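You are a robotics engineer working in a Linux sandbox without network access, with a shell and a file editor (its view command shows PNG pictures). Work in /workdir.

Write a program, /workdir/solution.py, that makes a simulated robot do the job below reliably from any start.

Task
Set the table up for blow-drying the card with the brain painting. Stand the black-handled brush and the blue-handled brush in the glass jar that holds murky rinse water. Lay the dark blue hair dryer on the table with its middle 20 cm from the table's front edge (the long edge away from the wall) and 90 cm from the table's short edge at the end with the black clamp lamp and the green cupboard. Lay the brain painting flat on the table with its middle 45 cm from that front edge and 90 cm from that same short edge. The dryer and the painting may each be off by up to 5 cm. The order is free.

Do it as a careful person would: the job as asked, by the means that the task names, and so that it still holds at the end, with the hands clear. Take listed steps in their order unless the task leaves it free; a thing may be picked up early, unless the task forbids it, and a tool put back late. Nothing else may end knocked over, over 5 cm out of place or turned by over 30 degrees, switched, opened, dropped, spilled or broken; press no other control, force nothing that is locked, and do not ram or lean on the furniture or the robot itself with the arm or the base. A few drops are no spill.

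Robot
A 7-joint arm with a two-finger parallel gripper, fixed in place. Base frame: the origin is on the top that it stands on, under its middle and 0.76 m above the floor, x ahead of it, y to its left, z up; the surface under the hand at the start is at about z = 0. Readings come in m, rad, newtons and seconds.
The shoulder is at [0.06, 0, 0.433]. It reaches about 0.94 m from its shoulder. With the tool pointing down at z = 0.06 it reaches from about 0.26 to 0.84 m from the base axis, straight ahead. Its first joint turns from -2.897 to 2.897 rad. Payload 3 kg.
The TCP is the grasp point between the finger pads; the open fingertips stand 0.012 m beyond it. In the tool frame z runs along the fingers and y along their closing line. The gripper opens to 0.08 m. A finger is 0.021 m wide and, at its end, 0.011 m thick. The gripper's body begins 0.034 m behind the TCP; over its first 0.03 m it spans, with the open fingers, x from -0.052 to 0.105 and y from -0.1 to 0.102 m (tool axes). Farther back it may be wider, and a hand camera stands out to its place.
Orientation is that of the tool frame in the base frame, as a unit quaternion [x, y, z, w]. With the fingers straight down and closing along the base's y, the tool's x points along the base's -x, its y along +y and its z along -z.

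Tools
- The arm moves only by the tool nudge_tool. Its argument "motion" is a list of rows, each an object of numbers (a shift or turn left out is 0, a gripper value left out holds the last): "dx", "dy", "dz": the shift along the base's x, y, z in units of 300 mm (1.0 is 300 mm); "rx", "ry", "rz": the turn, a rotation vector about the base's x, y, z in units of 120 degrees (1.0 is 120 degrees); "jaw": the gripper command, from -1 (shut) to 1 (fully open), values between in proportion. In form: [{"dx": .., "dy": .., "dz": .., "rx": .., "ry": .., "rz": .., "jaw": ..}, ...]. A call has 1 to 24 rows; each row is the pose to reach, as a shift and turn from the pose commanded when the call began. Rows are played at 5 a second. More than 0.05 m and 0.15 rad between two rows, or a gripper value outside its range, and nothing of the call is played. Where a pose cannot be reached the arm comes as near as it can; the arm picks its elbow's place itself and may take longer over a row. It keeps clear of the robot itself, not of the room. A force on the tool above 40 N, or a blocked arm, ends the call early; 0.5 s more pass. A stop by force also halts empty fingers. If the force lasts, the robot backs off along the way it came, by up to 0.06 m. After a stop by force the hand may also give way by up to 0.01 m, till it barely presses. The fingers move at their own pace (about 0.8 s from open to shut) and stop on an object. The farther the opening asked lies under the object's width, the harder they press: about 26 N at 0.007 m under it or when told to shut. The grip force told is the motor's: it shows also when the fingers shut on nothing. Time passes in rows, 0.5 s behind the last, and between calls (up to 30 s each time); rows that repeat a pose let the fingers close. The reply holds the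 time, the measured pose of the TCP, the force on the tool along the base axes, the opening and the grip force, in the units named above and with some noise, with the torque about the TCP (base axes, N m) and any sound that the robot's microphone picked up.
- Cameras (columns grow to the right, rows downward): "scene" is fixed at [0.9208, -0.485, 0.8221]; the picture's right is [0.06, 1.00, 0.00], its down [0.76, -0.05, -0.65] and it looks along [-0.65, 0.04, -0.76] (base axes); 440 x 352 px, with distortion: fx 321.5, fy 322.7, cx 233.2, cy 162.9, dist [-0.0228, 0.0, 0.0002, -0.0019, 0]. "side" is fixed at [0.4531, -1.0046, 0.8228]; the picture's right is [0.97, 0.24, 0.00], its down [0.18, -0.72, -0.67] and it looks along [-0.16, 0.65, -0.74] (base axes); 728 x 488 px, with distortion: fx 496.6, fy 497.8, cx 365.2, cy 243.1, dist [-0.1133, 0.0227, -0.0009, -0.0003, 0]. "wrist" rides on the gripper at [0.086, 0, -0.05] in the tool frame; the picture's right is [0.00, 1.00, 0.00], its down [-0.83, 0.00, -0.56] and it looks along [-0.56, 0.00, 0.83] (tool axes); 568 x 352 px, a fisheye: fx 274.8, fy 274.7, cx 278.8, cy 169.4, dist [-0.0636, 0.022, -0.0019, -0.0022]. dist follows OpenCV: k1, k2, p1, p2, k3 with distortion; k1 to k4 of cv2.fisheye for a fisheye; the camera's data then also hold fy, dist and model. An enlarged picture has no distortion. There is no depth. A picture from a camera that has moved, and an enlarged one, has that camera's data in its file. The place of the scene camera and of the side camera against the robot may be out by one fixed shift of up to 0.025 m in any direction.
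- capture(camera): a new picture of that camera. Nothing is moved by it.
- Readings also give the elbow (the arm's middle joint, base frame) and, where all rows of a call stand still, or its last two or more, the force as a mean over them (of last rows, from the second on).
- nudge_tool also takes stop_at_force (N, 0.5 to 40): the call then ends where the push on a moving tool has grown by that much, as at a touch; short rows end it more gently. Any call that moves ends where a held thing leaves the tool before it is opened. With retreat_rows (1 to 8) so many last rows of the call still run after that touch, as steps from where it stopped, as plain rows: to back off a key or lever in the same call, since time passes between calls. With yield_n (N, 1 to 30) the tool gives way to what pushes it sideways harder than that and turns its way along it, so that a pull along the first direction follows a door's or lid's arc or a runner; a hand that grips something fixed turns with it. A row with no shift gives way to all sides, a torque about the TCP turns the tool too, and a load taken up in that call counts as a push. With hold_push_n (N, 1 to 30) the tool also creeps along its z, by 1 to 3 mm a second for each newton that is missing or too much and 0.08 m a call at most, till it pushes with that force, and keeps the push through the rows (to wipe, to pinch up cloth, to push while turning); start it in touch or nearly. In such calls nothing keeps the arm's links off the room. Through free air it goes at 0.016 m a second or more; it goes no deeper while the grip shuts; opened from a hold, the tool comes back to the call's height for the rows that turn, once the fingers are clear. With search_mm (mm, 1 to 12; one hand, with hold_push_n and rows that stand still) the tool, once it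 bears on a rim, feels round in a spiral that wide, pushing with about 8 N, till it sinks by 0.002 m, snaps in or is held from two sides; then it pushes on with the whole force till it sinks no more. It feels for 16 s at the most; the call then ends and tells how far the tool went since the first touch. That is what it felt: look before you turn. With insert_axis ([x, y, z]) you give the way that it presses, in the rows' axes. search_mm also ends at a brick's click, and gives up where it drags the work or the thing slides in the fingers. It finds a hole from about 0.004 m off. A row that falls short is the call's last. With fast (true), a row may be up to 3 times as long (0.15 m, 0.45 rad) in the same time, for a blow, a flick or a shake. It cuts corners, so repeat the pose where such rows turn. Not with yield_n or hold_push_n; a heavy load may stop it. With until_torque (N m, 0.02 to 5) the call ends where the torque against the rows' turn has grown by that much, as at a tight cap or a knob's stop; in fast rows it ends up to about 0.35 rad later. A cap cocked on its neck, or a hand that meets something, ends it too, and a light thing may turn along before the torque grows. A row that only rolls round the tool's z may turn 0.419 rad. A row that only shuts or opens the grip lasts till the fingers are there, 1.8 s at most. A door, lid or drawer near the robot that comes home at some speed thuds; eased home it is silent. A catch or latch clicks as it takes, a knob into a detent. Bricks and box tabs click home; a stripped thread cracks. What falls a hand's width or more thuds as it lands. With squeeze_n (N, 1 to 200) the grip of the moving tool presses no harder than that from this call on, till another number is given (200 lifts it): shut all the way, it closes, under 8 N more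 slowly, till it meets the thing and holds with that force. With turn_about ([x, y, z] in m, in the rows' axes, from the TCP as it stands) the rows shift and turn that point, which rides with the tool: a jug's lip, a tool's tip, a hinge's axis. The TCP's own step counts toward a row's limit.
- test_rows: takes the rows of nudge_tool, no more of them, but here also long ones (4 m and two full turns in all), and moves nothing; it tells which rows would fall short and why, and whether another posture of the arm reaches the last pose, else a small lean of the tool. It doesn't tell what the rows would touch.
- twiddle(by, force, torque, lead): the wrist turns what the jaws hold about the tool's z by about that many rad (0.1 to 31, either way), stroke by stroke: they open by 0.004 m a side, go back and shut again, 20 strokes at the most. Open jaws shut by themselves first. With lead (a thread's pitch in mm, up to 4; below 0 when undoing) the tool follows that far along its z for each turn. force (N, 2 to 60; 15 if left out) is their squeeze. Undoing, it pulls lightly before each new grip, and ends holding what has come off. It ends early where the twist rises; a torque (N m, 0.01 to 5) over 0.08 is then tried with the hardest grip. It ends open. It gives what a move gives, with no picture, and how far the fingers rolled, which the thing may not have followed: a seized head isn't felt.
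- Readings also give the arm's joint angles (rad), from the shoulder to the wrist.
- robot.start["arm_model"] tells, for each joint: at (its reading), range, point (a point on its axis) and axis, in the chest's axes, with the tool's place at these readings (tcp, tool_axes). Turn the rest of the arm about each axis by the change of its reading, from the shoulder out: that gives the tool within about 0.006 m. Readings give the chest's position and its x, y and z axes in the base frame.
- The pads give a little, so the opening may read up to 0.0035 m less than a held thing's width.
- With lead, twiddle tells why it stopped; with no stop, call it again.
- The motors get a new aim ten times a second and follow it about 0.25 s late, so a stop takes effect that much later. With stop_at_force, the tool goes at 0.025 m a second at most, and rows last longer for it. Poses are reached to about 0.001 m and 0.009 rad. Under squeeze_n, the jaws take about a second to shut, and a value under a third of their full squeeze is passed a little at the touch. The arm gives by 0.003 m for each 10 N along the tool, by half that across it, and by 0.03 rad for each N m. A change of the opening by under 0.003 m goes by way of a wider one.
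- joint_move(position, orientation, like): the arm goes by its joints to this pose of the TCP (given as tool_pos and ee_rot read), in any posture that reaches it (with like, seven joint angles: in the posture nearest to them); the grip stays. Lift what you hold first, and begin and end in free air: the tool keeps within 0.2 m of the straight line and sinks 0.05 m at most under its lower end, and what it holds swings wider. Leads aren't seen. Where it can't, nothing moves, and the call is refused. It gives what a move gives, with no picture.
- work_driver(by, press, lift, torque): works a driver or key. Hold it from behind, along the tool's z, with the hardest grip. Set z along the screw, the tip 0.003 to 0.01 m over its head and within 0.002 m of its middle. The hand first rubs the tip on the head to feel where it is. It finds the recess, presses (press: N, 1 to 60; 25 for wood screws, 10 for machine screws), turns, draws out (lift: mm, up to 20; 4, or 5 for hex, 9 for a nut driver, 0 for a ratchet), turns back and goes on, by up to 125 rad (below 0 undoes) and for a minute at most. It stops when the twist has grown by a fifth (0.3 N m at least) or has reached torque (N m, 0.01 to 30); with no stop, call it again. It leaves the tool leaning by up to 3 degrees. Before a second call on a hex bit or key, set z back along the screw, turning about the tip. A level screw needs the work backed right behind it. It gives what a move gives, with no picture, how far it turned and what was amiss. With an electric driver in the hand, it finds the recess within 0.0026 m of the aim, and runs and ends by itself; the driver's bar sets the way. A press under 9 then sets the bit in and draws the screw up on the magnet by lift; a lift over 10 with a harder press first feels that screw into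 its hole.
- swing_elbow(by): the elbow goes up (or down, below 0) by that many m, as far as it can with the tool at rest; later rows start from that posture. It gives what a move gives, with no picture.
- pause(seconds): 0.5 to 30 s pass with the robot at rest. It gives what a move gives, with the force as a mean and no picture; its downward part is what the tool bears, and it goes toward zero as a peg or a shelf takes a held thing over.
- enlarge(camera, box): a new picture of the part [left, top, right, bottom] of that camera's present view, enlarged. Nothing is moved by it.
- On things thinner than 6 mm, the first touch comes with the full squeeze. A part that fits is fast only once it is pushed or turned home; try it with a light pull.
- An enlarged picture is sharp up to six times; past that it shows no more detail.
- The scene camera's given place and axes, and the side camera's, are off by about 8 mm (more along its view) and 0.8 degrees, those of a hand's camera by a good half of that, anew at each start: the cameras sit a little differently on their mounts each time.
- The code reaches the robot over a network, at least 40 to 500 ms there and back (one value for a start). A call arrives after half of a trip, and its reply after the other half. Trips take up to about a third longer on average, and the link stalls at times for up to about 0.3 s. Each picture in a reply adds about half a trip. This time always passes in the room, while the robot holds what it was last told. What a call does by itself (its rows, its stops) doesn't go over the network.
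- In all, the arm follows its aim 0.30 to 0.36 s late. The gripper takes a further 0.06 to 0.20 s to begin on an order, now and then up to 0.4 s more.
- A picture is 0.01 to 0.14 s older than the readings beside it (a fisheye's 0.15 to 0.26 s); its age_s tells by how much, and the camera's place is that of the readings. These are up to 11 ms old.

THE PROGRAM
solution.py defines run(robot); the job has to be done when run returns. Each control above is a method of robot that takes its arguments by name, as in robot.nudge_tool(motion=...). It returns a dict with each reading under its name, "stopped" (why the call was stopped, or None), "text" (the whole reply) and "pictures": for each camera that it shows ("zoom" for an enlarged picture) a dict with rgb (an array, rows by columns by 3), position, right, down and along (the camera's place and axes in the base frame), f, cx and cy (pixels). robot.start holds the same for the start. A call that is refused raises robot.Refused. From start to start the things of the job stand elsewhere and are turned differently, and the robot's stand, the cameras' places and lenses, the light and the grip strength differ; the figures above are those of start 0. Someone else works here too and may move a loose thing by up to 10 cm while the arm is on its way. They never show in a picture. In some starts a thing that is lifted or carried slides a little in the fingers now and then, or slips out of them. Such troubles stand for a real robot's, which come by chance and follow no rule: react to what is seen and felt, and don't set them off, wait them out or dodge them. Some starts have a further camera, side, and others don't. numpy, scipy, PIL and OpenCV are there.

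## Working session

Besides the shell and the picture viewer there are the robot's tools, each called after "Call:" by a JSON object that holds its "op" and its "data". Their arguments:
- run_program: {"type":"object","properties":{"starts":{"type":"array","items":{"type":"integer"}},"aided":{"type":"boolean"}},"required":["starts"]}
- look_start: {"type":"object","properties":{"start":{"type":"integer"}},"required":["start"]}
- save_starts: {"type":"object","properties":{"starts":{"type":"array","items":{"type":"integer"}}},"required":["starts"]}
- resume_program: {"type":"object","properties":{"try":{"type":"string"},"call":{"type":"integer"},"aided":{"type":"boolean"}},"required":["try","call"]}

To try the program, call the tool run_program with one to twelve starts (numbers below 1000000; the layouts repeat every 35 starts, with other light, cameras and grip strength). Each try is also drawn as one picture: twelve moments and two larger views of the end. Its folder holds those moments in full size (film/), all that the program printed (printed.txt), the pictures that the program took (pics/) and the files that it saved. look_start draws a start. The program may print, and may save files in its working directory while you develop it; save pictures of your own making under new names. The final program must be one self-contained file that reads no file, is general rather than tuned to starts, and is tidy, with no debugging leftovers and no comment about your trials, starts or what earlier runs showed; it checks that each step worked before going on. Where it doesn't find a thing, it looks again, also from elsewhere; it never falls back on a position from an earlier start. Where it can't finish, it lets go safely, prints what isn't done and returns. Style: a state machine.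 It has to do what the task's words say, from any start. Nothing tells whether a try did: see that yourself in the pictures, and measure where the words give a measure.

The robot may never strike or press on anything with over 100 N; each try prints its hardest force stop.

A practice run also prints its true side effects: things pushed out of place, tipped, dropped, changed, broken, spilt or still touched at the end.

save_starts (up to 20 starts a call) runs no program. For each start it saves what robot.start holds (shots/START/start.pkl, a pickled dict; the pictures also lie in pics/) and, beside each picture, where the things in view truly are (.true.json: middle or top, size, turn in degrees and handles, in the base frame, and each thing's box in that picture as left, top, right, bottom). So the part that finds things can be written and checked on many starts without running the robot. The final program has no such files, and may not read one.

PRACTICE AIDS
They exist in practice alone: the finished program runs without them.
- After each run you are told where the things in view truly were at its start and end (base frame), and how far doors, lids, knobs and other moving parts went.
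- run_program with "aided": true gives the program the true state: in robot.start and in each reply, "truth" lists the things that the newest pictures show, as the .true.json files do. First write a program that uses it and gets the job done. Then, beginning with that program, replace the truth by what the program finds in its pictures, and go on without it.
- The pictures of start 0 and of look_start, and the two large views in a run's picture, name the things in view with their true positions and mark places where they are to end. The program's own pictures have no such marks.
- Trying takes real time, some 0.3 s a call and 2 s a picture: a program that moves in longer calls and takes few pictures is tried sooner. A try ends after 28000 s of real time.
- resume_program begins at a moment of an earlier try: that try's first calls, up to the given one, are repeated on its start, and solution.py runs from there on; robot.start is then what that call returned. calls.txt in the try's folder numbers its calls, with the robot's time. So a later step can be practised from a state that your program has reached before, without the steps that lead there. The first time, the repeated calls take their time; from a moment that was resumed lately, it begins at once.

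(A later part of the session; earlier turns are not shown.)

```bash
cd /workdir; cat dev/sight.py
```

```text
import itertools
from dataclasses import dataclass, replace
from enum import Enum, auto
from functools import partial

import cv2
import numpy as np
from scipy.optimize import least_squares
from scipy.spatial.distance import cdist
from scipy.spatial.transform import Rotation

UP = np.array([0.0, 0.0, 1.0])
FLAT = np.array([1.0, 1.0, 0.0])
CIRCLE = np.radians(np.arange(0, 360, 15))
WOOD = np.array([125.0, 95.0, 71.0])
UNSEEN = -1000.0


def heading(angle):
    return np.stack([np.cos(angle), np.sin(angle), np.zeros_like(angle, float)], -1)


def about_z(angle):
    ahead = heading(angle)
    return np.stack([ahead, np.cross(UP, ahead), np.broadcast_to(UP, ahead.shape)], -1)


def unit(vector):
    return vector / np.linalg.norm(vector, axis=-1, keepdims=True)


def wrap(angle):
    return (angle + np.pi) % (2 * np.pi) - np.pi


def span(half, step):
    return np.arange(-round(half / step), round(half / step) + 1) * step


def plane(centre, yaw, half_length, half_width, step):
    """Points of a level grid: columns run along the yaw, rows across it."""
    return (centre + span(half_length, step)[None, :, None] * heading(yaw)
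            + span(half_width, step)[:, None, None] * heading(yaw + np.pi / 2))


class View:
    """A picture, balanced on the colour of the wood, and the camera that took it."""

    def __init__(self, picture, error=np.zeros(6)):
        """The error of the camera's pose is a shift and a turn in its own axes."""
        self.lens = picture
        axes = np.array([picture[key] for key in ("right", "down", "along")], float)
        self.place = picture["position"] + error[:3] @ axes
        self.axes = Rotation.from_rotvec(error[3:]).as_matrix() @ axes
        rgb = picture["rgb"].astype(np.float32)
        red, green, blue = np.moveaxis(rgb, -1, 0)
        wood = (red > 1.1 * green) & (green > 1.1 * blue) & (red > 50)
        gain = WOOD / np.median(rgb[wood], 0) if wood.mean() > 0.1 else 1.0
        self.rgb = (rgb * gain).astype(np.float32)

    def hide(self, points, limit=1.3):
        """Blank out the convex hull of the points."""
        pixels = self.pixels(points, limit)
        if (pixels != UNSEEN).all():
            cv2.fillConvexPoly(self.rgb, cv2.convexHull(pixels.astype(np.int32)), (np.nan,) * 3)

    def hide_own_hand(self, position, rotation, opening):
        outline = np.array([(x, opening / 2 + y, z) for x in (-0.013, 0.013) for y, z in (
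            (-0.003, 0.015), (0.014, 0.015), (-0.003, -0.04), (0.03, -0.014), (0.04, -0.04))])
        palm = np.array([(x, y, z) for x in (-0.02, 0.02) for y in (0.0, 0.05, 0.11) for z in (-0.032, -0.06)])
        for part, side in itertools.product((outline, palm), (1, -1)):
            self.hide(position + (part * [1, side, 1]) @ rotation.T, limit=np.pi)

    def hide_spheres(self, spheres):
        for centre, radius in zip(spheres[:, :3], spheres[:, 3]):
            ray = unit(centre - self.place)
            across = unit(np.cross(ray, self.axes[0]))
            self.hide(centre + radius * heading(CIRCLE) @ [across, np.cross(ray, across), ray])

    def pixels(self, points, limit=1.0):
        x, y, z = np.moveaxis((points - self.place) @ self.axes.T, -1, 0)
        lens, k = self.lens, self.lens.get("dist")
        radius = np.hypot(x, y) + 1e-9
        angle = np.arctan2(radius, z)
        if lens.get("model") == "fisheye":
            square = angle ** 2
            scale = angle * (1 + square * (k[0] + square * (k[1] + square * (k[2] + square * k[3])))) / radius
            a, b = x * scale, y * scale
        else:
            a, b = x / np.maximum(z, 0.01), y / np.maximum(z, 0.01)
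            if k is not None:
                square = np.minimum(a * a + b * b, 2.0)
                scale = 1 + square * (k[0] + square * (k[1] + square * k[4]))
                a, b = (a * scale + 2 * k[2] * a * b + k[3] * (square + 2 * a * a),
                        b * scale + 2 * k[3] * a * b + k[2] * (square + 2 * b * b))
        pixels = np.stack([lens["cx"] + lens["f"] * a, lens["cy"] + lens.get("fy", lens["f"]) * b], -1)
        pixels[angle > limit] = UNSEEN
        return pixels.astype(np.float32)

    def sample(self, image, points):
        """The values of an image, laid over the picture, at a table of points; NaN where they are not in it."""
        return cv2.remap(image, self.pixels(points), None, cv2.INTER_LINEAR, borderValue=(np.nan,) * 3)

    def colours(self, points):
        return self.sample(self.rgb, points)


def shade(colours):
    """Logarithmic brightness, zero for bare wood."""
    return np.log((colours.mean(-1) + 15) / (WOOD.mean() + 15)).astype(np.float32)


def smooth(image, sigma):
    """Gaussian blur that leaves out, and keeps, the unseen pixels."""
    seen = np.isfinite(image).astype(np.float32)
    blurred = cv2.GaussianBlur(np.nan_to_num(image), (0, 0), sigma) / (cv2.GaussianBlur(seen, (0, 0), sigma) + 1e-6)
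    return np.where(seen > 0, blurred, np.nan).astype(np.float32)


def camera_error(views, centre, trusted=()):
    """The error of pose, common to the views, that best makes the table's stains coincide in all and trusted ones."""
    step, half = 0.002, 0.45
    grid = plane(centre, 0.0, half, half, step)
    everyone = [*views, *trusted]
    maps = [shade(view.colours(grid)) for view in everyone]
    inside = [cv2.erode(np.isfinite(image).astype(np.uint8), np.ones((25, 25))) for image in maps]
    maps = [np.nan_to_num(128 + 400 * (smooth(image, 1) - smooth(image, 6)), nan=128).clip(0, 255).astype(np.uint8)
            for image in maps]
    matches = []
    for a, b in itertools.combinations(range(len(everyone)), 2):
        marks = cv2.goodFeaturesToTrack(maps[a], 150, 0.02, 10, mask=inside[a] & inside[b])
        if a >= len(views) or marks is None:
            continue
        found, tracked, residue = cv2.calcOpticalFlowPyrLK(maps[a], maps[b], marks, None, winSize=(21, 21), maxLevel=3)
        good = (tracked[:, 0] > 0) & (residue[:, 0] < 13) & (np.linalg.norm(found - marks, axis=-1)[:, 0] < 30)
        matches += [((a, b), np.column_stack([pair * step, [0, 0]])) for pair in np.hstack([marks, found])[good]]
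    if len(matches) < 60:
        return None
    seen_by, stains = (np.array(column) for column in zip(*matches))
    places, axes = (np.array([getattr(view, name) for view in everyone])[seen_by] for name in ("place", "axes"))
    rays = np.einsum("npij,npj->npi", axes, grid[0, 0] + stains - places)
    suspect = seen_by[..., None] < len(views)

    def gaps(error):
        origin = places + suspect * (error[:3] @ axes)
        ray = np.einsum("npi,npij->npj", np.where(suspect, rays @ Rotation.from_rotvec(error[3:]).as_matrix(), rays), axes)
        hit = origin - ray * (origin[..., 2:] / ray[..., 2:])
        return np.append((hit[:, 0] - hit[:, 1])[:, :2], 0.1 * error)

    fit = least_squares(gaps, np.zeros(6))
    for scale in (0.01, 0.003, 0.001):
        fit = least_squares(gaps, fit.x, loss="cauchy", f_scale=scale)
    return fit.x if np.median(np.abs(fit.fun)) < 0.001 else None


def ramp(value, zero, one):
    return np.clip((value - zero) / (one - zero), 0.0, 1.0)


def average(values, axis=-1, unseen=0.0):
    """Mean of the seen values; `unseen` where there are none."""
    seen = np.isfinite(values).sum(axis)
    return np.where(seen > 0, np.nansum(values, axis) / np.maximum(seen, 1), unseen)


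class Chart:
    """Values laid out on a level grid."""

    def __init__(self, area, height, step):
        centre, self.yaw, half_length, half_width = area
        self.step = step
        self.grid = plane(centre * FLAT + height * UP, self.yaw, half_length, half_width, step)
        self.map = np.full(self.grid.shape[:2], np.nan, np.float32)

    def paint(self, views, feature):
        """Fill the chart with a feature of the views' colours; near and steep views count most."""
        total, weights = 0.0, 0.0
        for view in views:
            values = feature(view.colours(self.grid))
            rays = view.place - self.grid
            weight = np.isfinite(values) * (view.lens["f"] * rays[..., 2] ** 2 / np.linalg.norm(rays, axis=-1) ** 3) ** 2
            total, weights = total + weight * np.nan_to_num(values), weights + weight
        self.map[weights > 0] = (total / (weights + 1e-9))[weights > 0]
        return self

    def under(self, poses, x, y, unseen=0.0):
        """The values at the points (x, y) of a thing's own frame, for each of its poses (x, y, yaw)."""
        origin = (poses[:, :2] - self.grid[0, 0, :2]) @ about_z(self.yaw)[:2, :2]
        turn = np.exp(1j * (poses[:, 2:] - self.yaw))
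        at = ((origin[:, :1] + 1j * origin[:, 1:] + turn * (x + 1j * y)) / self.step).astype(np.complex64)
        values = cv2.remap(self.map, at.real.copy(), at.imag.copy(), cv2.INTER_LINEAR, borderValue=np.nan)
        return np.where(np.isnan(values), np.float32(unseen), values)

    def ridge(self, poses, x):
        """How far the values on a thing's axis stand out from those a brush's width to either side."""
        left, right = (self.under(poses, x, side) for side in (-0.008, 0.008))
        return self.under(poses, x, 0.0) - 0.7 * np.maximum(left, right) - 0.3 * np.minimum(left, right)


@dataclass
class Sighting:
    place: np.ndarray
    yaw: float
    score: float
    side: int = 1


def best_fit(score, trials, steps):
    """The best of the trials, refined on ever finer grids, and its score."""
    scores = np.concatenate([score(trials[i:i + 8000]) for i in range(0, len(trials), 8000)])
    best = trials[np.argsort(-scores)[:20]]
    steps = np.array(list(itertools.product((0, -1, 1), repeat=len(steps)))) * steps
    for scale in (1, 1, 0.5, 0.5, 0.25, 0.25, 0.12):
        trials = best[:, None] + scale * steps
        scores = score(trials.reshape(-1, best.shape[1])).reshape(len(best), -1)
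        best = trials[np.arange(len(best)), scores.argmax(1)]
    return best[scores.max(1).argmax()], scores.max()


def best_pose(score, seeds, yaws, shift, turn, least):
    """The pose on the table that scores best, if it scores at least so much."""
    if not len(seeds):
        return None
    poses = np.column_stack([np.repeat(seeds, len(yaws), 0), np.tile(yaws, len(seeds))])
    (x, y, yaw), best = best_fit(score, poses, (shift, shift, turn))
    return Sighting(np.array([x, y, 0.0]), wrap(yaw), best) if best >= least else None


@dataclass(frozen=True)
class Brush:
    """A brush's ends are measured towards its bristles, from a point of its handle just behind the ferrule."""
    name: str
    butt: float
    tip: float
    blue: bool

    @property
    def length(self):
        return self.tip - self.butt

    def resembles(self, tint):
        return ramp(tint, 0.1, 0.5) if self.blue else ramp(tint, 0.5, 0.15)


BRUSHES = (Brush("blue-handled brush", -0.099, 0.069, True), Brush("black-handled brush", -0.129, 0.063, False))
FERRULE = (0.015, 0.049)
BARREL_X = np.array([-0.113, -0.08, -0.05, -0.03, -0.01, 0.01, 0.03, 0.08, 0.105, 0.12])
BARREL_RADIUS = np.array([0.019, 0.0225, 0.026, 0.03, 0.036, 0.0405, 0.043, 0.045, 0.043, 0.03])
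BARREL_HEIGHT = 0.0445
DRYER_HANDLE = np.array([[0.047, -0.03, -0.004], [0.068, -0.145, -0.03]])
JAR_RADIUS, JAR_MOUTH, JAR_HEIGHT, WATER_HEIGHT = 0.04, 0.035, 0.105, 0.057
CARD_SIDE = 0.10


def lacquer(colours):
    """Black or navy lacquer, with its lettering and highlights rubbed out; shadows on the wood stay brown."""
    plain = cv2.morphologyEx(np.nan_to_num(colours, nan=255.0), cv2.MORPH_OPEN, np.ones((5, 5)))
    red, blue = plain[..., 0], plain[..., 2]
    return ramp(red + 2.2 * np.maximum(red - blue, 0), 115, 65) + 0 * colours[..., 0]


def navy(colours):
    red, green, blue = np.moveaxis(colours, -1, 0)
    return ramp(blue - np.maximum(red, green), 3, 14)


def metal(colours):
    red, green, blue = np.moveaxis(colours, -1, 0)
    return ramp(blue, 72, 115) * ramp(np.abs(red - blue - 12), 40, 25)


def murk(colours):
    red, green, blue = np.moveaxis(colours + 1, -1, 0)
    return ramp(red / green, 1.29, 1.22) * ramp(green / blue, 1.0, 1.06)


def hair(colours):
    """Bristles are dark, or have taken the colour of the rinse water."""
    return np.maximum(ramp(colours[..., 1], 85, 50), murk(colours) * ramp(colours[..., 2] / (colours[..., 1] + 1), 0.9, 0.82))


def find_brush(views, area, brush):
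    """A dark handle of the brush's colour, a bright ferrule and bristles in one line; unlike the cord, it ends."""
    dark, blue, bright, hairy = (Chart(area, 0.004, 0.00125).paint(views, feature) for feature in (lacquer, navy, metal, hair))
    shaft = np.linspace(brush.butt + 0.008, FERRULE[0] - 0.003, 16)
    lettering = (shaft > -0.06) & (shaft < -0.01)
    arc = np.exp(1j * np.linspace(-1.1, 1.1, 9))

    def match(poses):
        handle = dark.ridge(poses, shaft)
        handle[:, lettering] = np.maximum(handle[:, lettering], bright.ridge(poses, shaft[lettering]))
        whole = dark.under(poses, shaft[~lettering], 0.0).mean(1)
        ferrule = bright.ridge(poses, np.linspace(FERRULE[0] + 0.002, FERRULE[1] - 0.002, 6)).mean(1)
        bristles = hairy.under(poses, np.linspace(FERRULE[1] + 0.004, brush.tip - 0.006, 2), 0.0).mean(1)
        beyond = np.min([np.ptp(dark.under(poses, brush.butt - reach * arc.real, reach * arc.imag), 1)
                         for reach in (0.01, 0.018, 0.026)], 0)
        colour = brush.resembles(blue.under(poses, shaft[2:], 0.0).mean(1))
        return (colour * whole * handle.mean(1).clip(0) ** 0.8 * ferrule.clip(0) ** 0.5 * (0.5 + 0.5 * bristles)
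                * (1 - (0.2 if brush.blue else 0.6) * ramp(beyond, 0.25, 0.6)))

    lines = (dark.map - smooth(dark.map, 5) > 0.2) & (dark.map > 0.6)
    seeds = dark.grid[::3, ::3, :2][lines[::3, ::3]]
    return best_pose(match, seeds, np.radians(np.arange(0, 360, 4)), 0.002, 0.03, least=0.42)


def find_cord(views, area):
    """Points along the long, thin, black things on the table."""
    dark = Chart(area, 0.005, 0.002).paint(views, lambda colours: ramp(colours.max(-1), 75, 45))
    thin = cv2.morphologyEx(np.nan_to_num(dark.map), cv2.MORPH_TOPHAT, cv2.getStructuringElement(cv2.MORPH_ELLIPSE, (9, 9)))
    ends = np.round(9 * heading(CIRCLE[:12])[:, :2]).astype(int)
    strokes = [cv2.line(np.zeros((19, 19), np.uint8), (9 + end).tolist(), (9 - end).tolist(), 1) for end in ends]
    lines = np.max([cv2.morphologyEx(thin, cv2.MORPH_OPEN, stroke) for stroke in strokes], 0) > 0.45
    _, labels, boxes, _ = cv2.connectedComponentsWithStats(cv2.dilate(lines.astype(np.uint8), np.ones((3, 3))))
    lines &= np.hypot(boxes[:, 2], boxes[:, 3])[labels] * dark.step > 0.075
    return dark.grid[::2, ::2][lines[::2, ::2]]


def on_and_beside(view, image, rows):
    """An image's values at straight rows of points in space, and a brush's width to their sides."""
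    across = 0.007 * unit(np.cross(rows[:, -1] - rows[:, 0], rows[:, 0] - view.place))[:, None]
    left, middle, right = (view.sample(image, rows + side * across) for side in (-1, 0, 1))
    return middle, 0.7 * np.fmax(left, right) + 0.3 * np.fmin(left, right)


def find_held(view, grip, axes, brush, ahead):
    """How far a held brush has swung from the first axis towards the second, and how far its tip is from the grip."""
    dark = lacquer(view.rgb)
    x = np.arange(brush.butt - 0.026, FERRULE[1], 0.004)
    handle = (x > brush.butt) & (x < FERRULE[0])

    def match(trials):
        swing, offset, slide = trials.T
        along = (x - brush.tip + ahead + slide[:, None])[..., None] * (heading(swing)[:, None, :2] @ axes)
        on, beside = on_and_beside(view, dark, grip + offset[:, None, None] * axes[1] + along)
        evidence = np.nansum(np.where(handle, 2 * on - beside - 1, (beside - on).clip(None, 0)), 1) / handle.sum()
        return evidence - 0.1 * np.abs(swing) - 0.1 * (offset / 0.006) ** 2 - np.abs(slide)

    trials = itertools.product(span(1.2, 0.03), span(0.006, 0.003), np.arange(0.02, brush.length, 0.008) - ahead)
    (swing, _, slide), score = best_fit(match, np.array(list(trials)), (0.015, 0.0015, 0.004))
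    return (swing, ahead + slide) if score > 0.2 else (0.0, ahead)


def find_standing(views, jar, brush):
    """The ends of a handle of the brush's colour that all views show rising out of the jar."""
    maps = [(view, lacquer(view.rgb), cv2.dilate(np.nan_to_num(navy(view.rgb)), np.ones((3, 3)))) for view in views]

    def axis(trials):
        foot = jar + np.column_stack([trials[:, :2], np.full(len(trials), 0.008)])
        return foot, unit(jar + np.column_stack([trials[:, 2:], np.full(len(trials), JAR_HEIGHT)]) - foot)

    def match(trials):
        foot, direction = axis(trials)
        handles = foot[:, None] + np.linspace(0.08, brush.length - 0.01, 12)[:, None] * direction[:, None]
        on, beside = np.stack([average(np.array(on_and_beside(view, dark, handles))) for view, dark, _ in maps], 1)
        tint = np.median([average(view.sample(blue, handles)) for view, _, blue in maps], 0)
        inside = np.linalg.norm(trials.reshape(-1, 2, 2), axis=-1).max(1) < JAR_MOUTH
        return inside * on.min(0) ** 2 * (on - beside).mean(0) * brush.resembles(tint)

    feet, mouths = (plane(0.0, 0.0, JAR_MOUTH, JAR_MOUTH, step)[..., :2].reshape(-1, 2) for step in (0.011, 0.003))
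    trials = np.hstack([np.repeat(feet, len(mouths), 0), np.tile(mouths, (len(feet), 1))])
    best, score = best_fit(match, trials, (0.006, 0.006, 0.002, 0.002))
    (foot,), (direction,) = axis(best[None])
    return np.array([foot, foot + brush.length * direction]) if score > 0.2 else None


def find_dryer(views, area):
    """The middle of the dryer's barrel, its yaw from nozzle to rear, and the side that its handle is on."""
    def plastic(colours):
        red, _, blue = np.moveaxis(smooth(colours, 0.6), -1, 0)
        return ramp(red, 100, 60) * ramp(blue - 0.75 * red, -2, 2)

    dark = Chart(area, BARREL_HEIGHT, 0.002).paint(views, plastic)
    x = np.linspace(-0.11, 0.10, 15)
    radius = np.interp(x, BARREL_X, BARREL_RADIUS)
    grip = DRYER_HANDLE[0] + np.linspace(0.3, 0.95, 6)[:, None] * (DRYER_HANDLE[1] - DRYER_HANDLE[0])

    def outline(margin, side):
        ends = np.array([-0.012, 0.0, 0.012])
        return (np.concatenate([x, x, grip[:, 0] - 0.015 - margin, grip[:, 0] + 0.015 + margin,
                                [BARREL_X[0] - margin] * 3, [BARREL_X[-1] + margin] * 3]),
                np.concatenate([radius + margin, -radius - margin, side * grip[:, 1], side * grip[:, 1], ends, ends]))

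    def match(poses, side):
        inside = sum(dark.under(poses, *outline(-margin, side), unseen=0.3) for margin in (0.003, 0.011))
        outside = sum(dark.under(poses, *outline(margin, side), unseen=0.3) for margin in (0.003, 0.011))
        return (inside - outside).mean(1) / 2

    seeds = dark.grid[::3, ::3, :2][smooth(dark.map, 8)[::3, ::3] > 0.85]
    yaws = np.radians(np.arange(0, 360, 8))
    found = {side: best_pose(lambda poses: match(poses, side), seeds, yaws, 0.004, 0.06, least=0.45) for side in (1, -1)}
    return max((replace(sighting, side=side) for side, sighting in found.items() if sighting),
               key=lambda sighting: sighting.score, default=None)


def find_jar(views, area, doubt=0.0):
    """A thin dark rim above opaque olive water, which may glare; with some doubt if it is off the area's middle."""
    def thin_line(colours):
        level = shade(colours)
        closed = cv2.morphologyEx(np.nan_to_num(level), cv2.MORPH_CLOSE, np.ones((5, 5)))
        return ramp(closed - level, 0.03, 0.3)

    def murk_or_glare(colours):
        return np.maximum(murk(colours), ramp(colours.min(-1), 190, 220))

    rim = Chart(area, JAR_HEIGHT, 0.0015).paint(views, thin_line)
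    surface, bottom = Chart(area, WATER_HEIGHT, 0.003).paint(views, murk_or_glare), Chart(area, 0.015, 0.003).paint(views, murk)
    ring = np.exp(2j * np.pi * np.arange(36) / 36)

    def circle(chart, poses, radius):
        values = chart.under(poses, radius * ring.real, radius * ring.imag, np.nan)
        return np.nansum(values, 1) / np.maximum(np.isfinite(values).sum(1), 0.7 * len(ring))

    def match(poses):
        within, on, beyond = (circle(rim, poses, JAR_MOUTH + offset) for offset in (-0.005, 0.0, 0.005))
        top, base = (circle(chart, poses, 0.012) + circle(chart, poses, 0.024) for chart in (surface, bottom))
        trust = 1 - doubt * ramp(np.linalg.norm(poses[:, :2] - area[0][:2], axis=1), 0.01, 0.02)
        return trust * (on - (within + beyond) / 2).clip(0) * ramp(top, 0.0, 1.2) * ramp(base, -0.2, 1.0)

    return best_pose(match, surface.grid[..., :2][smooth(surface.map, 5) > 0.4], np.zeros(1), 0.0015, 0.0, least=0.3)


def find_card(views, area):
    """The beige square with a line drawing in its middle."""
    def beige(colours):
        red, green, blue = np.moveaxis(cv2.dilate(np.nan_to_num(colours), np.ones((3, 3))) + 1, -1, 0)
        return ramp(green, 125, 155) * ramp(red / blue, 1.1, 1.2) * ramp(red / green, 1.02, 1.07) + 0 * colours[..., 0]

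    paper = Chart(area, 0.001, 0.002).paint(views, beige)
    along = np.linspace(-1, 1, 8, endpoint=False)
    square = np.concatenate([(along + 1j) * 1j ** k for k in range(4)])

    def border(poses, half):
        return paper.under(poses, half * square.real, half * square.imag).mean(1)

    def match(poses):
        inside = np.mean([border(poses, half) for half in (0.015, 0.03, 0.042, CARD_SIDE / 2 - 0.002)], 0)
        return inside - (border(poses, CARD_SIDE / 2 + 0.004) + border(poses, CARD_SIDE / 2 + 0.01)) / 2

    seeds = paper.grid[::2, ::2, :2][smooth(paper.map, 10)[::2, ::2] > 0.3]
    return best_pose(match, seeds, np.radians(np.arange(0, 90, 6)), 0.003, 0.05, least=0.4)


def table_direction(views):
    """The direction from the robot's foot to the dryer, the one large navy thing; roughly along the table."""
    grid = plane(BARREL_HEIGHT * UP, 0.0, 1.15, 1.15, 0.006)
    votes = 0.0
    for view in views:
        red, green, blue = np.moveaxis(view.colours(grid), -1, 0)
        votes += cv2.GaussianBlur(((blue > 1.4 * np.maximum(red, green) + 2) & (blue < 80)).astype(np.float32), (0, 0), 6)
    votes[np.linalg.norm(grid * FLAT, axis=-1) < 0.33] = 0
    x, y, _ = grid.reshape(-1, 3)[votes.argmax()]
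    return np.arctan2(y, x) if votes.max() > 0.1 else None


def find_edge(views, area, turns):
    """The table's edge that runs along the area, with the table to its left.

    On the table all views show the same texture at the same place; beyond the edge, where the floor lies deeper,
    they differ.
    """
    centre, yaw, half_length, half_width = area
    alike, border = (Chart((centre, yaw, half_length + 0.1, half_width + 0.15), 0.0, 0.002) for _ in range(2))
    tones = [np.log(smooth(view.colours(alike.grid), 1.0) + 15) for view in views]
    grain = np.array([np.tanh((tone - smooth(tone, 4)).mean(-1) / 0.03) for tone in tones])
    count, power = np.isfinite(grain).sum(0), np.nansum(grain ** 2, 0)
    shared, total = (cv2.GaussianBlur(image.astype(np.float32), (0, 0), 2)
                     for image in (np.nansum(grain, 0) ** 2 - power, (count - 1) * power))
    steps = np.array([ramp(np.linalg.norm(np.gradient(tone, axis=0), axis=-1), 0.0, 0.04) for tone in tones])
    alike.map[count >= 2] = (shared / (total + 1e-3))[count >= 2]
    border.map[count >= 2] = np.exp(average(np.log(steps + 0.05), 0))[count >= 2]
    along = span(half_length, 0.01)
    x, depth = (axis.ravel() for axis in np.meshgrid(along, np.arange(0.008, 0.06, 0.01)))

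    def match(poses):
        sides = np.nan_to_num(alike.under(poses, x, depth, np.nan) - alike.under(poses, x, -depth, np.nan)).mean(1)
        return sides * border.under(poses, along, 0.0).mean(1)

    seeds = (centre + span(half_width, 0.002)[:, None] * heading(yaw + np.pi / 2))[:, :2]
    return best_pose(match, seeds, yaw + turns, 0.001, 0.003 * (len(turns) > 1), least=0.2)
```

```bash
cd /workdir; sed -n 1,480p dev/job.py
```

```text
from sight import *
# BEGIN
DOWN = np.diag([-1.0, 1.0, -1.0])
CAMERA = np.array([0.086, 0.0, -0.05])
CAMERA_TILT = np.radians(30)
PINCH = np.array([0.0, 0.0, 0.009])
OPEN, BRUSH_OPENING = 0.08, 0.026
FETCH_OPENINGS = (0.018, 0.012, 0.007)
PINCH_ROLL = np.radians(15)
LIMB_RADIUS, EASY_REACH = 0.07, 0.78
FOREARM = ((0.0, 0.0), (0.0, 0.06), (0.07, 0.06), (0.13, 0.04), (0.19, 0.015), (0.25, 0.0), (0.31, 0.0), (0.37, 0.0))
HAND = np.array([[(-0.02, -0.103, -0.075), (0.02, 0.103, -0.034)],
                 [(-0.028, -0.1, -0.12), (0.028, 0.1, -0.075)],
                 [(-0.054, -0.03, -0.083), (-0.02, 0.03, -0.047)],
                 [(0.02, -0.014, -0.085), (0.112, 0.014, -0.051)],
                 [(-0.045, -0.045, -0.23), (0.045, 0.045, -0.12)]])
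FINGER = np.array([[(-0.0105, 0.0, -0.015), (0.0105, 0.013, 0.012)],
                   [(-0.0105, 0.0, -0.034), (0.0105, 0.026, -0.015)]])
PLATE = np.array([(-0.19, -0.11, 0.07), (0.125, -0.11, 0.07), (0.125, 0.195, 0.07), (-0.19, 0.195, 0.07)])
COLUMN = np.array([(0.06, 0.0, z, 0.09) for z in np.linspace(0.14, 0.45, 6)])
NOTHING = np.zeros((0, 4))


class Failure(Exception):
    """A step did not work out."""


def combinations(*ranges):
    return np.array(list(itertools.product(*ranges)), float).T


def tool(yaw, tilt=0.0, flip=0.0, roll=0.0):
    """Tool rotations with the fingers tilted from straight down towards the yaw; the camera trails unless flipped."""
    yaw, tilt, flip, roll = np.broadcast_arrays(yaw, tilt, flip, roll)
    return Rotation.from_euler("ZXY", np.stack([yaw, roll, -tilt], -1)).as_matrix() @ about_z(np.pi * flip) @ DOWN


def spheres(start, end, radius, count):
    """A row of spheres (x, y, z, radius), the form in which all obstacles are kept."""
    return np.column_stack([np.linspace(start, end, count), np.broadcast_to(radius, count)])


def placed(shape, position, rotation):
    """A shape of spheres at a pose, or at each of an array of poses."""
    centres = position[..., None, :] + shape[:, :3] @ np.swapaxes(rotation, -1, -2)
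    return np.concatenate([centres, np.broadcast_to(shape[:, 3:], (*centres.shape[:-1], 1))], -1)


def gap(shapes, obstacles):
    """The least distance of each shape from the obstacles."""
    flat = shapes.reshape(-1, 4)
    distances = (cdist(flat[:, :3], obstacles[:, :3]) - obstacles[:, 3]).min(1, initial=1.0) - flat[:, 3]
    return distances.reshape(shapes.shape[:-1]).min(-1, initial=1.0)


def hand_gap(positions, rotations, boxes, obstacles):
    """The least distance of the hand's boxes from the obstacles, at each pose."""
    local = (obstacles[..., :3] - positions[..., None, :]) @ rotations
    distances = [np.linalg.norm(local - local.clip(low, high), axis=-1) for low, high in boxes]
    return (np.min(distances, 0) - obstacles[..., 3]).min(-1, initial=1.0)


def hand_height(positions, rotations, boxes):
    """The height of the lowest corner of the hand's boxes, at each pose."""
    return positions[:, 2] + (boxes * rotations[:, None, None, 2]).min(2).sum(2).min(1)


def finger_boxes(opening):
    finger = FINGER + [0.0, opening / 2, 0.0]
    return np.concatenate([finger, np.sort(finger * [1, -1, 1], 1)])


def hand_boxes(opening):
    return np.concatenate([HAND, finger_boxes(opening)])


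def pinching(spots, rotations, opening):
    """Tool positions with the fingertips on the table, on either side of a brush that lies at the spot."""
    corners = combinations((-0.008, 0.008), (-opening / 2 - 0.008, opening / 2 + 0.008), [0.013])
    height = -(rotations[..., 2, :] @ corners).min(-1, keepdims=True)
    return spots * FLAT + 0.004 * UP + (height - 0.004) / rotations[..., 2, 2:] * rotations[..., 2]


def looking_over(positions, rotations):
    """Tool positions from which the wrist camera sees the whole of a brush that is to be pinched."""
    return positions + 0.13 * UP + 0.05 * rotations[..., 0] * FLAT


class Kinematics:
    """The arm's model, for arrays of postures."""

    def __init__(self, start):
        model = start["arm_model"]
        chest, frame = np.array(start["chest position"]), np.array(start["chest axes"])
        self.zero = np.array(model["at"])
        self.low, self.high = np.array(model["range"]).T
        self.pivots = chest + model["point"] @ frame
        self.axes = unit(model["axis"] @ frame)
        self.tcp = chest + model["tcp"] @ frame
        self.tool = Rotation.from_matrix((model["tool_axes"] @ frame).T).as_matrix()

    def forward(self, joints):
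        rotation, shift = np.tile(np.eye(3), (len(joints), 1, 1)), np.zeros((len(joints), 3))
        pivots, axes = [], []
        for pivot, axis, angle in zip(self.pivots, self.axes, (joints - self.zero).T):
            pivots.append(rotation @ pivot + shift)
            axes.append(rotation @ axis)
            rotation = rotation @ Rotation.from_rotvec(angle[:, None] * axis).as_matrix()
            shift = pivots[-1] - rotation @ pivot
        return rotation @ self.tcp + shift, rotation @ self.tool, np.stack(pivots, 1), np.stack(axes, 1)

    def solve(self, positions, rotations, joints, steps=30):
        """Postures near the given ones that reach the poses, and whether they do."""
        low, high = self.low + 0.06, self.high - 0.06
        for _ in range(steps):
            at, facing, pivots, axes = self.forward(joints)
            error = np.hstack([positions - at, 0.3 * Rotation.from_matrix(rotations @ facing.mT).as_rotvec()])
            jacobian = np.concatenate([np.cross(axes, at[:, None] - pivots), 0.3 * axes], 2)
            for _ in range(2):
                step = (jacobian @ np.linalg.solve(jacobian.mT @ jacobian + 3e-4 * np.eye(6), error[..., None]))[..., 0]
                jacobian = jacobian * ~((joints <= low) & (step < 0) | (joints >= high) & (step > 0))[..., None]
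            joints = np.clip(joints + step / np.maximum(np.abs(step).max(1, keepdims=True) / 0.4, 1), low, high)
        return joints, np.linalg.norm(error, axis=1) < 0.002

    def seeds(self, positions, rotations, swing):
        """Elbow-up postures that face the poses, with the elbow swung aside."""
        azimuth = np.arctan2(*(positions - self.pivots[0]).T[1::-1])
        yaw = np.arctan2(-rotations[:, 0, 1], rotations[:, 1, 1])
        middle = (self.low[6] + self.high[6]) / 2
        return np.column_stack(np.broadcast_arrays(
            azimuth - 0.8 * swing, 0.4, swing, 1.8, 0.0, 0.8, middle + wrap(azimuth - yaw - middle)))

    def strain(self, joints):
        """A cost for being near a joint's limit, stretched out or swung aside."""
        room = np.minimum(joints - self.low, self.high - joints)
        return 3 * (0.3 - room).clip(0).sum(1) + 2 * (0.8 - joints[:, 3]).clip(0) + 0.3 * np.abs(joints[:, 2])

    def limbs(self, joints):
        """Spheres along the arm: the wide elbow, the forearm with its bulge on one side, and the wrist."""
        at, facing, pivots, axes = self.forward(joints)
        centres = np.stack([pivots[:, 2] - 0.06 * axes[:, 2], *(pivots[:, 3] + side * axes[:, 3] for side in (-0.045, 0.045)),
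                            *(pivots[:, 5] - back * axes[:, 4] + side * axes[:, 5] for back, side in FOREARM),
                            *(at - back * facing[:, :, 2] for back in (0.1, 0.17, 0.23))], 1)
        return np.concatenate([centres, np.full((*centres.shape[:2], 1), LIMB_RADIUS)], -1)


class Arm:
    """The robot's motions, with its latest readings."""

    def __init__(self, robot):
        self.robot = robot
        self.read(robot.start)

    def read(self, reply):
        self.position = np.array(reply["tool_pos"])
        self.rotation = Rotation.from_quat(reply["ee_rot"]).as_matrix()
        self.joints = np.array(reply["joint angles"])
        self.opening = reply["opening"]
        self.at_rest = False
        return reply.get("stopped")

    def play(self, position, rotation, step, **options):
        """Move along a straight line; the reason if the motion was stopped."""
        shift, turn = position - self.position, Rotation.from_matrix(rotation @ self.rotation.T).as_rotvec()
        count = int(max(np.linalg.norm(shift) / step, np.linalg.norm(turn) / (4 * step))) + 1
        row = np.concatenate([shift / 0.3, turn / np.radians(120)]) / count
        for done in range(0, count, 22):
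            rows = np.minimum(np.arange(1, min(count - done, 22) + 3), min(count - done, 22))[:, None] * row
            motion = [dict(zip(("dx", "dy", "dz", "rx", "ry", "rz"), values)) for values in rows.tolist()]
            stopped = self.read(self.robot.nudge_tool(motion=motion, **options))
            if stopped:
                return stopped
        return None

    def move(self, position, rotation=None, step=0.03, **options):
        stopped = self.play(position, self.rotation if rotation is None else rotation, step, **options)
        if stopped or np.linalg.norm(position - self.position) > 0.015:
            raise Failure(f"a motion ended early ({stopped or 'out of reach'})")

    def feel(self, position, force, slack, step=0.012):
        """Move gently till the position or a touch; a touch that comes early is felt for a second time."""
        for _ in range(2):
            self.play(position, self.rotation, step, stop_at_force=force)
            if np.linalg.norm(position - self.position) < slack:
                return
        raise Failure("the hand met something on its way")

    def touch_down(self, position):
        """Set the fingertips on the table, which they should meet at the position."""
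        if self.position[2] > position[2] + 0.01:
            self.feel(position + 0.007 * UP, 4, 0.004)
        self.feel(position - 0.003 * UP, 3, 0.0055, step=0.0015)

    def swing(self, position, rotation, joints):
        stopped = self.read(self.robot.joint_move(
            position=position.tolist(), orientation=Rotation.from_matrix(rotation).as_quat().tolist(), like=joints.tolist()))
        if stopped:
            raise Failure(f"a motion ended early ({stopped})")

    def grip(self, opening):
        self.read(self.robot.nudge_tool(motion=[{"jaw": 2 * opening / OPEN - 1}] * 3))

    def settle(self):
        if not self.at_rest:
            self.read(self.robot.pause(seconds=0.5))
        self.at_rest = True


class Eyes:
    """The wrist and scene cameras, corrected by their errors of pose once these are known."""

    def __init__(self, robot, arm):
        self.robot, self.arm = robot, arm
        self.wrist_error = self.scene_error = np.zeros(6)

    def shoot(self, zoom=False):
        """A wrist picture with the hand's state."""
        self.arm.settle()
        if zoom:
            lens = self.robot.start["pictures"]["wrist"]
            box = np.tile([lens["cx"], lens["cy"]], 2) + lens["f"] * np.array([-0.55, -0.55, 0.55, 0.45])
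            picture = self.robot.enlarge(camera="wrist", box=box.astype(int).tolist())["pictures"]["zoom"]
        else:
            picture = self.robot.capture(camera="wrist")["pictures"]["wrist"]
        return picture, self.arm.position, self.arm.rotation, self.arm.opening

    def develop(self, shot):
        view = View(shot[0], self.wrist_error)
        view.hide_own_hand(*shot[1:])
        return view

    def wrist(self, zoom=False):
        return self.develop(self.shoot(zoom))

    def overview(self):
        return View(self.robot.start["pictures"]["scene"], self.scene_error)

    def scene(self, centre, radius):
        """The scene camera's enlarged view of a region, without the hand and its nearer finger."""
        self.arm.settle()
        whole = self.overview()
        pixel, half = whole.pixels(centre[None])[0], whole.lens["f"] * radius / np.linalg.norm(centre - whole.place)
        box = np.concatenate([pixel - half, pixel + half]).clip(0, np.tile(whole.rgb.shape[1::-1], 2))
        reply = self.robot.enlarge(camera="scene", box=box.astype(int).tolist())
        view = View(reply["pictures"]["zoom"], self.scene_error)
        side = np.sign((view.place - self.arm.position) @ self.arm.rotation[:, 1])
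        for low, high in np.concatenate([HAND, (FINGER + [0.0, self.arm.opening / 2, 0.0]) * [1, side, 1]]):
            view.hide(self.arm.position + combinations(*zip(low, high)).T @ self.arm.rotation.T)
        return view


@dataclass
class Table:
    """Its frame runs from the corner at the lamp's end along the front edge (x) and towards the wall (y)."""
    corner: np.ndarray
    yaw: float

    def point(self, local):
        return self.corner + local @ about_z(self.yaw).T

    def local(self, points):
        return (points - self.corner) @ about_z(self.yaw)


DRYER_GOAL, CARD_GOAL = np.array([0.90, 0.20, 0.0]), np.array([0.90, 0.45, 0.0])
DRYER_MIDDLE = np.array([0.0, -0.065, 0.0])
DRYER_GRIP = np.array([-0.033, 0.0, BARREL_HEIGHT])
WALL_SIDE = ((0.85, 0.1), (0.85, 0.27), (0.81, 0.44), (0.745, 0.62), (0.745, 0.75))
LAMP_HEAD = ((0.44, 0.685, 0.42), (0.54, 0.685, 0.42))


def brush_shape(brush, radius):
    return spheres((brush.butt, 0.0, 0.004), (brush.tip, 0.0, 0.004), radius, 32)


def dryer_shape(side):
    x = np.linspace(-0.1, 0.085, 14)
    barrel = spheres((x[0], 0, 0), (x[-1], 0, 0), np.interp(x, BARREL_X, BARREL_RADIUS) + 0.001, len(x))
    return np.vstack([barrel, spheres(*DRYER_HANDLE, 0.02, 7)]) * [1, side, 1, 1] + [0, 0, BARREL_HEIGHT, 0]


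class Scene:
    """What has been seen of the table and the things on it; None or absent where a thing has not been found."""

    def __init__(self):
        self.table = self.jar = self.dryer = self.card = None
        self.lying, self.standing, self.cord = {}, {}, NOTHING

    def fixtures(self):
        """The robot's plate and column, and the lamps and things along the wall."""
        rows = [COLUMN, *(spheres(a, b, 0.03, 12) for a, b in zip(PLATE, np.roll(PLATE, 1, 0)))]
        if self.table:
            rows += [spheres(*self.table.point([(0.2, *row), (1.4, *row)]), 0.1, 16) for row in WALL_SIDE]
            rows.append(spheres(*self.table.point(LAMP_HEAD), 0.07, 4))
        return np.vstack(rows)

    def jar_spheres(self):
        if not self.jar:
            return NOTHING
        rim = np.column_stack([JAR_MOUTH * heading(CIRCLE) + (JAR_HEIGHT - 0.005) * UP, np.full(len(CIRCLE), 0.005)])
        return np.vstack([rim, spheres(0 * UP, 0.07 * UP, JAR_RADIUS, 6)]) + [*self.jar.place, 0]

    def standing_spheres(self):
        return np.vstack([NOTHING, *(spheres(*ends, 0.005, 20) for ends in self.standing.values())])

    def dryer_spheres(self):
        return placed(dryer_shape(self.dryer.side), self.dryer.place, about_z(self.dryer.yaw)) if self.dryer else NOTHING

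    def lying_spheres(self, brushes, radius):
        return np.vstack([NOTHING, *(placed(brush_shape(brush, radius), self.lying[brush].place, about_z(self.lying[brush].yaw))
                                     for brush in brushes)])

    def flat_spheres(self, but=None):
        """The room around the card and the lying brushes."""
        return np.vstack([[*self.card.place, 0.07] if self.card else NOTHING, self.lying_spheres(self.lying.keys() - {but}, 0.04)])

    def touches_cord(self, brush):
        return gap(self.lying_spheres([brush], 0.016), self.cord) < 0

    def obstacles(self, with_dryer=True):
        return np.vstack([self.fixtures(), self.jar_spheres(), self.standing_spheres(),
                          self.dryer_spheres() if with_dryer else NOTHING])

    def dryer_is_placed(self, tolerance):
        if not self.dryer:
            return False
        middle = self.dryer.place + about_z(self.dryer.yaw) @ (self.dryer.side * DRYER_MIDDLE)
        return np.linalg.norm(self.table.local(middle) - DRYER_GOAL) < tolerance

    def card_is_placed(self, tolerance):
        return bool(self.card) and np.linalg.norm(self.table.local(self.card.place) - CARD_GOAL) < tolerance

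    def remaining(self, tolerance):
        """The parts of the job that are not seen to be done."""
        parts = {f"the {brush.name} does not stand in the jar": brush in self.standing for brush in BRUSHES}
        parts["the hair dryer is not at its place"] = self.dryer_is_placed(tolerance)
        parts["the brain painting is not at its place"] = self.card_is_placed(tolerance)
        return [part for part, done in parts.items() if not done]


@dataclass
class Path:
    """Tool poses to pass through, the posture for the first, and the parameters that they were made from."""
    positions: np.ndarray
    rotations: np.ndarray
    joints: np.ndarray
    choice: np.ndarray


@dataclass
class Hold:
    """A brush in the fingers: how far its tip is ahead of them, and in which direction of the tool's frame."""
    brush: Brush
    ahead: float
    direction: np.ndarray

    @property
    def tip(self):
        return PINCH + self.ahead * self.direction

    def spheres(self):
        return spheres(self.tip, self.tip - self.brush.length * self.direction, 0.005, 12)


class Planner:
    """Chooses the cheapest of many candidate motions that the arm can make without touching anything."""

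    def __init__(self, kinematics, arm, scene):
        self.kinematics, self.arm, self.scene = kinematics, arm, scene
        self.random = np.random.default_rng(0)
        self.variety = 0.0

    def clearance(self, joints, opening, obstacles):
        positions, rotations, _, _ = self.kinematics.forward(joints)
        limbs = self.kinematics.limbs(joints)
        return np.min([hand_gap(positions, rotations, hand_boxes(opening), obstacles), gap(limbs, obstacles),
                       hand_height(positions, rotations, HAND) + 0.003, limbs[..., 2].min(1) - LIMB_RADIUS], 0)

    def best_path(self, choices, costs, positions, rotations, opening, obstacles, margin=0.008):
        """The positions and rotations are lists of waypoints, each with one entry per candidate."""
        positions, rotations = np.stack(positions, 1), np.stack(rotations, 1)
        costs = costs + self.variety * self.random.random(len(costs))
        order = np.argsort(costs)[:min(np.isfinite(costs).sum(), 2400)]
        best, lowest = None, np.inf
        for begin in range(0, len(order), 120):
            if costs[order[begin]] + 1 > lowest:
                break
            index, swing = combinations(order[begin:begin + 120], (0.0, -0.7, 0.7))
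            index = index.astype(int)
            seeds = self.kinematics.seeds(positions[index, 0], rotations[index, 0], swing)
            first = joints = self.kinematics.solve(positions[index, 0], rotations[index, 0], seeds)[0]
            strain = np.zeros(len(index))
            for k in range(positions.shape[1]):
                joints, reached = self.kinematics.solve(positions[index, k], rotations[index, k], joints, steps=8)
                free = reached & (self.clearance(joints, opening, obstacles) > margin)
                strain = np.maximum(strain, self.kinematics.strain(joints))
                index, first, joints, strain = index[free], first[free], joints[free], strain[free]
                if not len(index):
                    break
            else:
                total = costs[index] + strain + 0.15 * np.linalg.norm(first - self.arm.joints, axis=1)
                if total.min() < lowest:
                    lowest, pick = total.min(), index[total.argmin()]
                    best = Path(positions[pick], rotations[pick], first[total.argmin()], choices[:, pick])
        return best

    def route(self, goal, load):
        """Postures from the present one to the goal, in a line that bulges away from obstacles if it has to."""
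        line = np.linspace(self.arm.joints, goal, 17)
        positions, rotations, _, _ = self.kinematics.forward(line)
        bulge = np.sqrt(np.sin(np.linspace(0, np.pi, len(line))))[:, None]
        detours = combinations((0, -0.08, 0.08, -0.16, 0.16), (0, -0.08, 0.08, -0.16, 0.16), (0, 0.06, 0.12, 0.2, -0.06)).T
        obstacles = self.scene.obstacles()
        best, widest = None, 0.005
        for detour in sorted(detours, key=np.linalg.norm):
            joints = self.kinematics.solve(positions + bulge * detour, rotations, line, steps=8)[0] if detour.any() else line
            at, facing, _, _ = self.kinematics.forward(joints)
            carried = placed(load, at, facing)
            room = np.min([self.clearance(joints, self.arm.opening, obstacles), gap(carried, obstacles),
                           hand_height(at, facing, hand_boxes(OPEN)) - 0.06,
                           carried[..., 2].min(1, initial=1.0) - 0.05], 0)
            if len(load):
                room = np.minimum(room, self.scene.table.local(carried[..., :3].mean(1))[:, 1] + 0.02)
            if room[1:-1].min() > widest:
                widest = room[1:-1].min()
                stride = int(np.clip(14 / (np.abs(goal - line[0]).max() + 0.01), 2, 4 if detour.any() else 16))
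                best = joints[stride:-1:stride]
            if best is not None and widest > min(0.04, room[0], room[-1]) - 0.005:
                break
        if best is None:
            raise Failure("there is no free way for the arm")
        return best

    def viewpoint(self, spot, distance, yaws, slant):
        """A pose from which the wrist camera looks at the spot, about that far off the vertical."""
        yaw, off = choices = combinations(yaws, np.radians([0, -15, 15, -30, 30]))
        sight = heading(yaw) * np.sin(slant + off)[:, None] - UP * np.cos(slant + off)[:, None]
        rotations = tool(yaw, slant + off - CAMERA_TILT)
        positions = spot - distance * sight - rotations @ CAMERA
        return self.best_path(choices, 4 * np.abs(off), [positions], [rotations], OPEN, self.scene.obstacles(), 0.04)

    def snagging(self, positions, rotations, opening):
        """A cost for fingers that come near the dryer's cord."""
        return 5 * ramp(hand_gap(positions, rotations, finger_boxes(opening), self.scene.cord), 0.006, 0.0)

    def brush_grasp(self, brush, with_dryer=True):
        """A pen grip near the butt, so that the bristles can reach the bottom of the jar."""
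        seen = self.scene.lying[brush]
        flip, tilt, skew, reach = choices = combinations(
            (0, 1), np.radians([10, 18, 0]), np.radians([0, -15, 15]), (0.036, 0.045, 0.056, 0.07))
        rotations = tool(seen.yaw + skew, tilt, flip)
        spots = seen.place + (brush.butt + reach)[:, None] * heading(seen.yaw)
        grasps = pinching(spots, rotations, BRUSH_OPENING)
        costs = (6 * np.abs(tilt - np.radians(8)) + 4 * np.abs(skew) + 40 * np.abs(reach - 0.25 * brush.length)
                 + self.snagging(grasps, rotations, BRUSH_OPENING))
        positions = [looking_over(grasps, rotations), *(grasps + rise * UP for rise in (0.13, 0.08, 0.04, 0.0))]
        return self.best_path(choices, costs, positions, [rotations] * 5, BRUSH_OPENING, self.scene.obstacles(with_dryer))

    def brush_draws(self, brush):
        """The best shifts of a lying brush towards the robot and clear of the cord, and their costs."""
        scene, seen = self.scene, self.scene.lying[brush]
        way, distance = combinations(CIRCLE[::2], (0.05, 0.09, 0.13, 0.17))
        shifts = distance[:, None] * heading(seen.yaw + way)
        swept = placed(brush_shape(brush, 0.01), seen.place + np.linspace(0, shifts, 6, axis=1), about_z(seen.yaw))
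        room = gap(swept, np.vstack([scene.obstacles(), scene.flat_spheres(but=brush)]))
        slack = gap(swept, scene.cord)
        across = scene.table.local(swept[:, -1, :, :3])[..., 1]
        free = ((room[:, 1:].min(1) > np.minimum(0.0, room[:, 0])) & (slack[:, -1] > 0.01)
                & (across.min(1) > 0.03) & (across.max(1) < 0.55))
        reach = np.linalg.norm(swept[:, -1, 0, :3] - self.kinematics.pivots[0], axis=1)
        costs = (6 * distance + 30 * (reach - 0.84).clip(0) + ramp(slack[:, -1], 0.03, 0.01)
                 + 3 * ramp(slack[:, 1:], 0.005, 0.0).mean(1) * np.abs(np.sin(way)))
        best = np.flatnonzero(free)[np.argsort(costs[free])[:10]]
        return costs[best], shifts[best]

    def brush_fetch(self, brush):
        """Pinch the thick of the handle and draw the brush to where a pen grip, the path's last pose, can take it."""
        seen = self.scene.lying[brush]
        draw_costs, draws = self.brush_draws(brush)
        if not len(draws):
```

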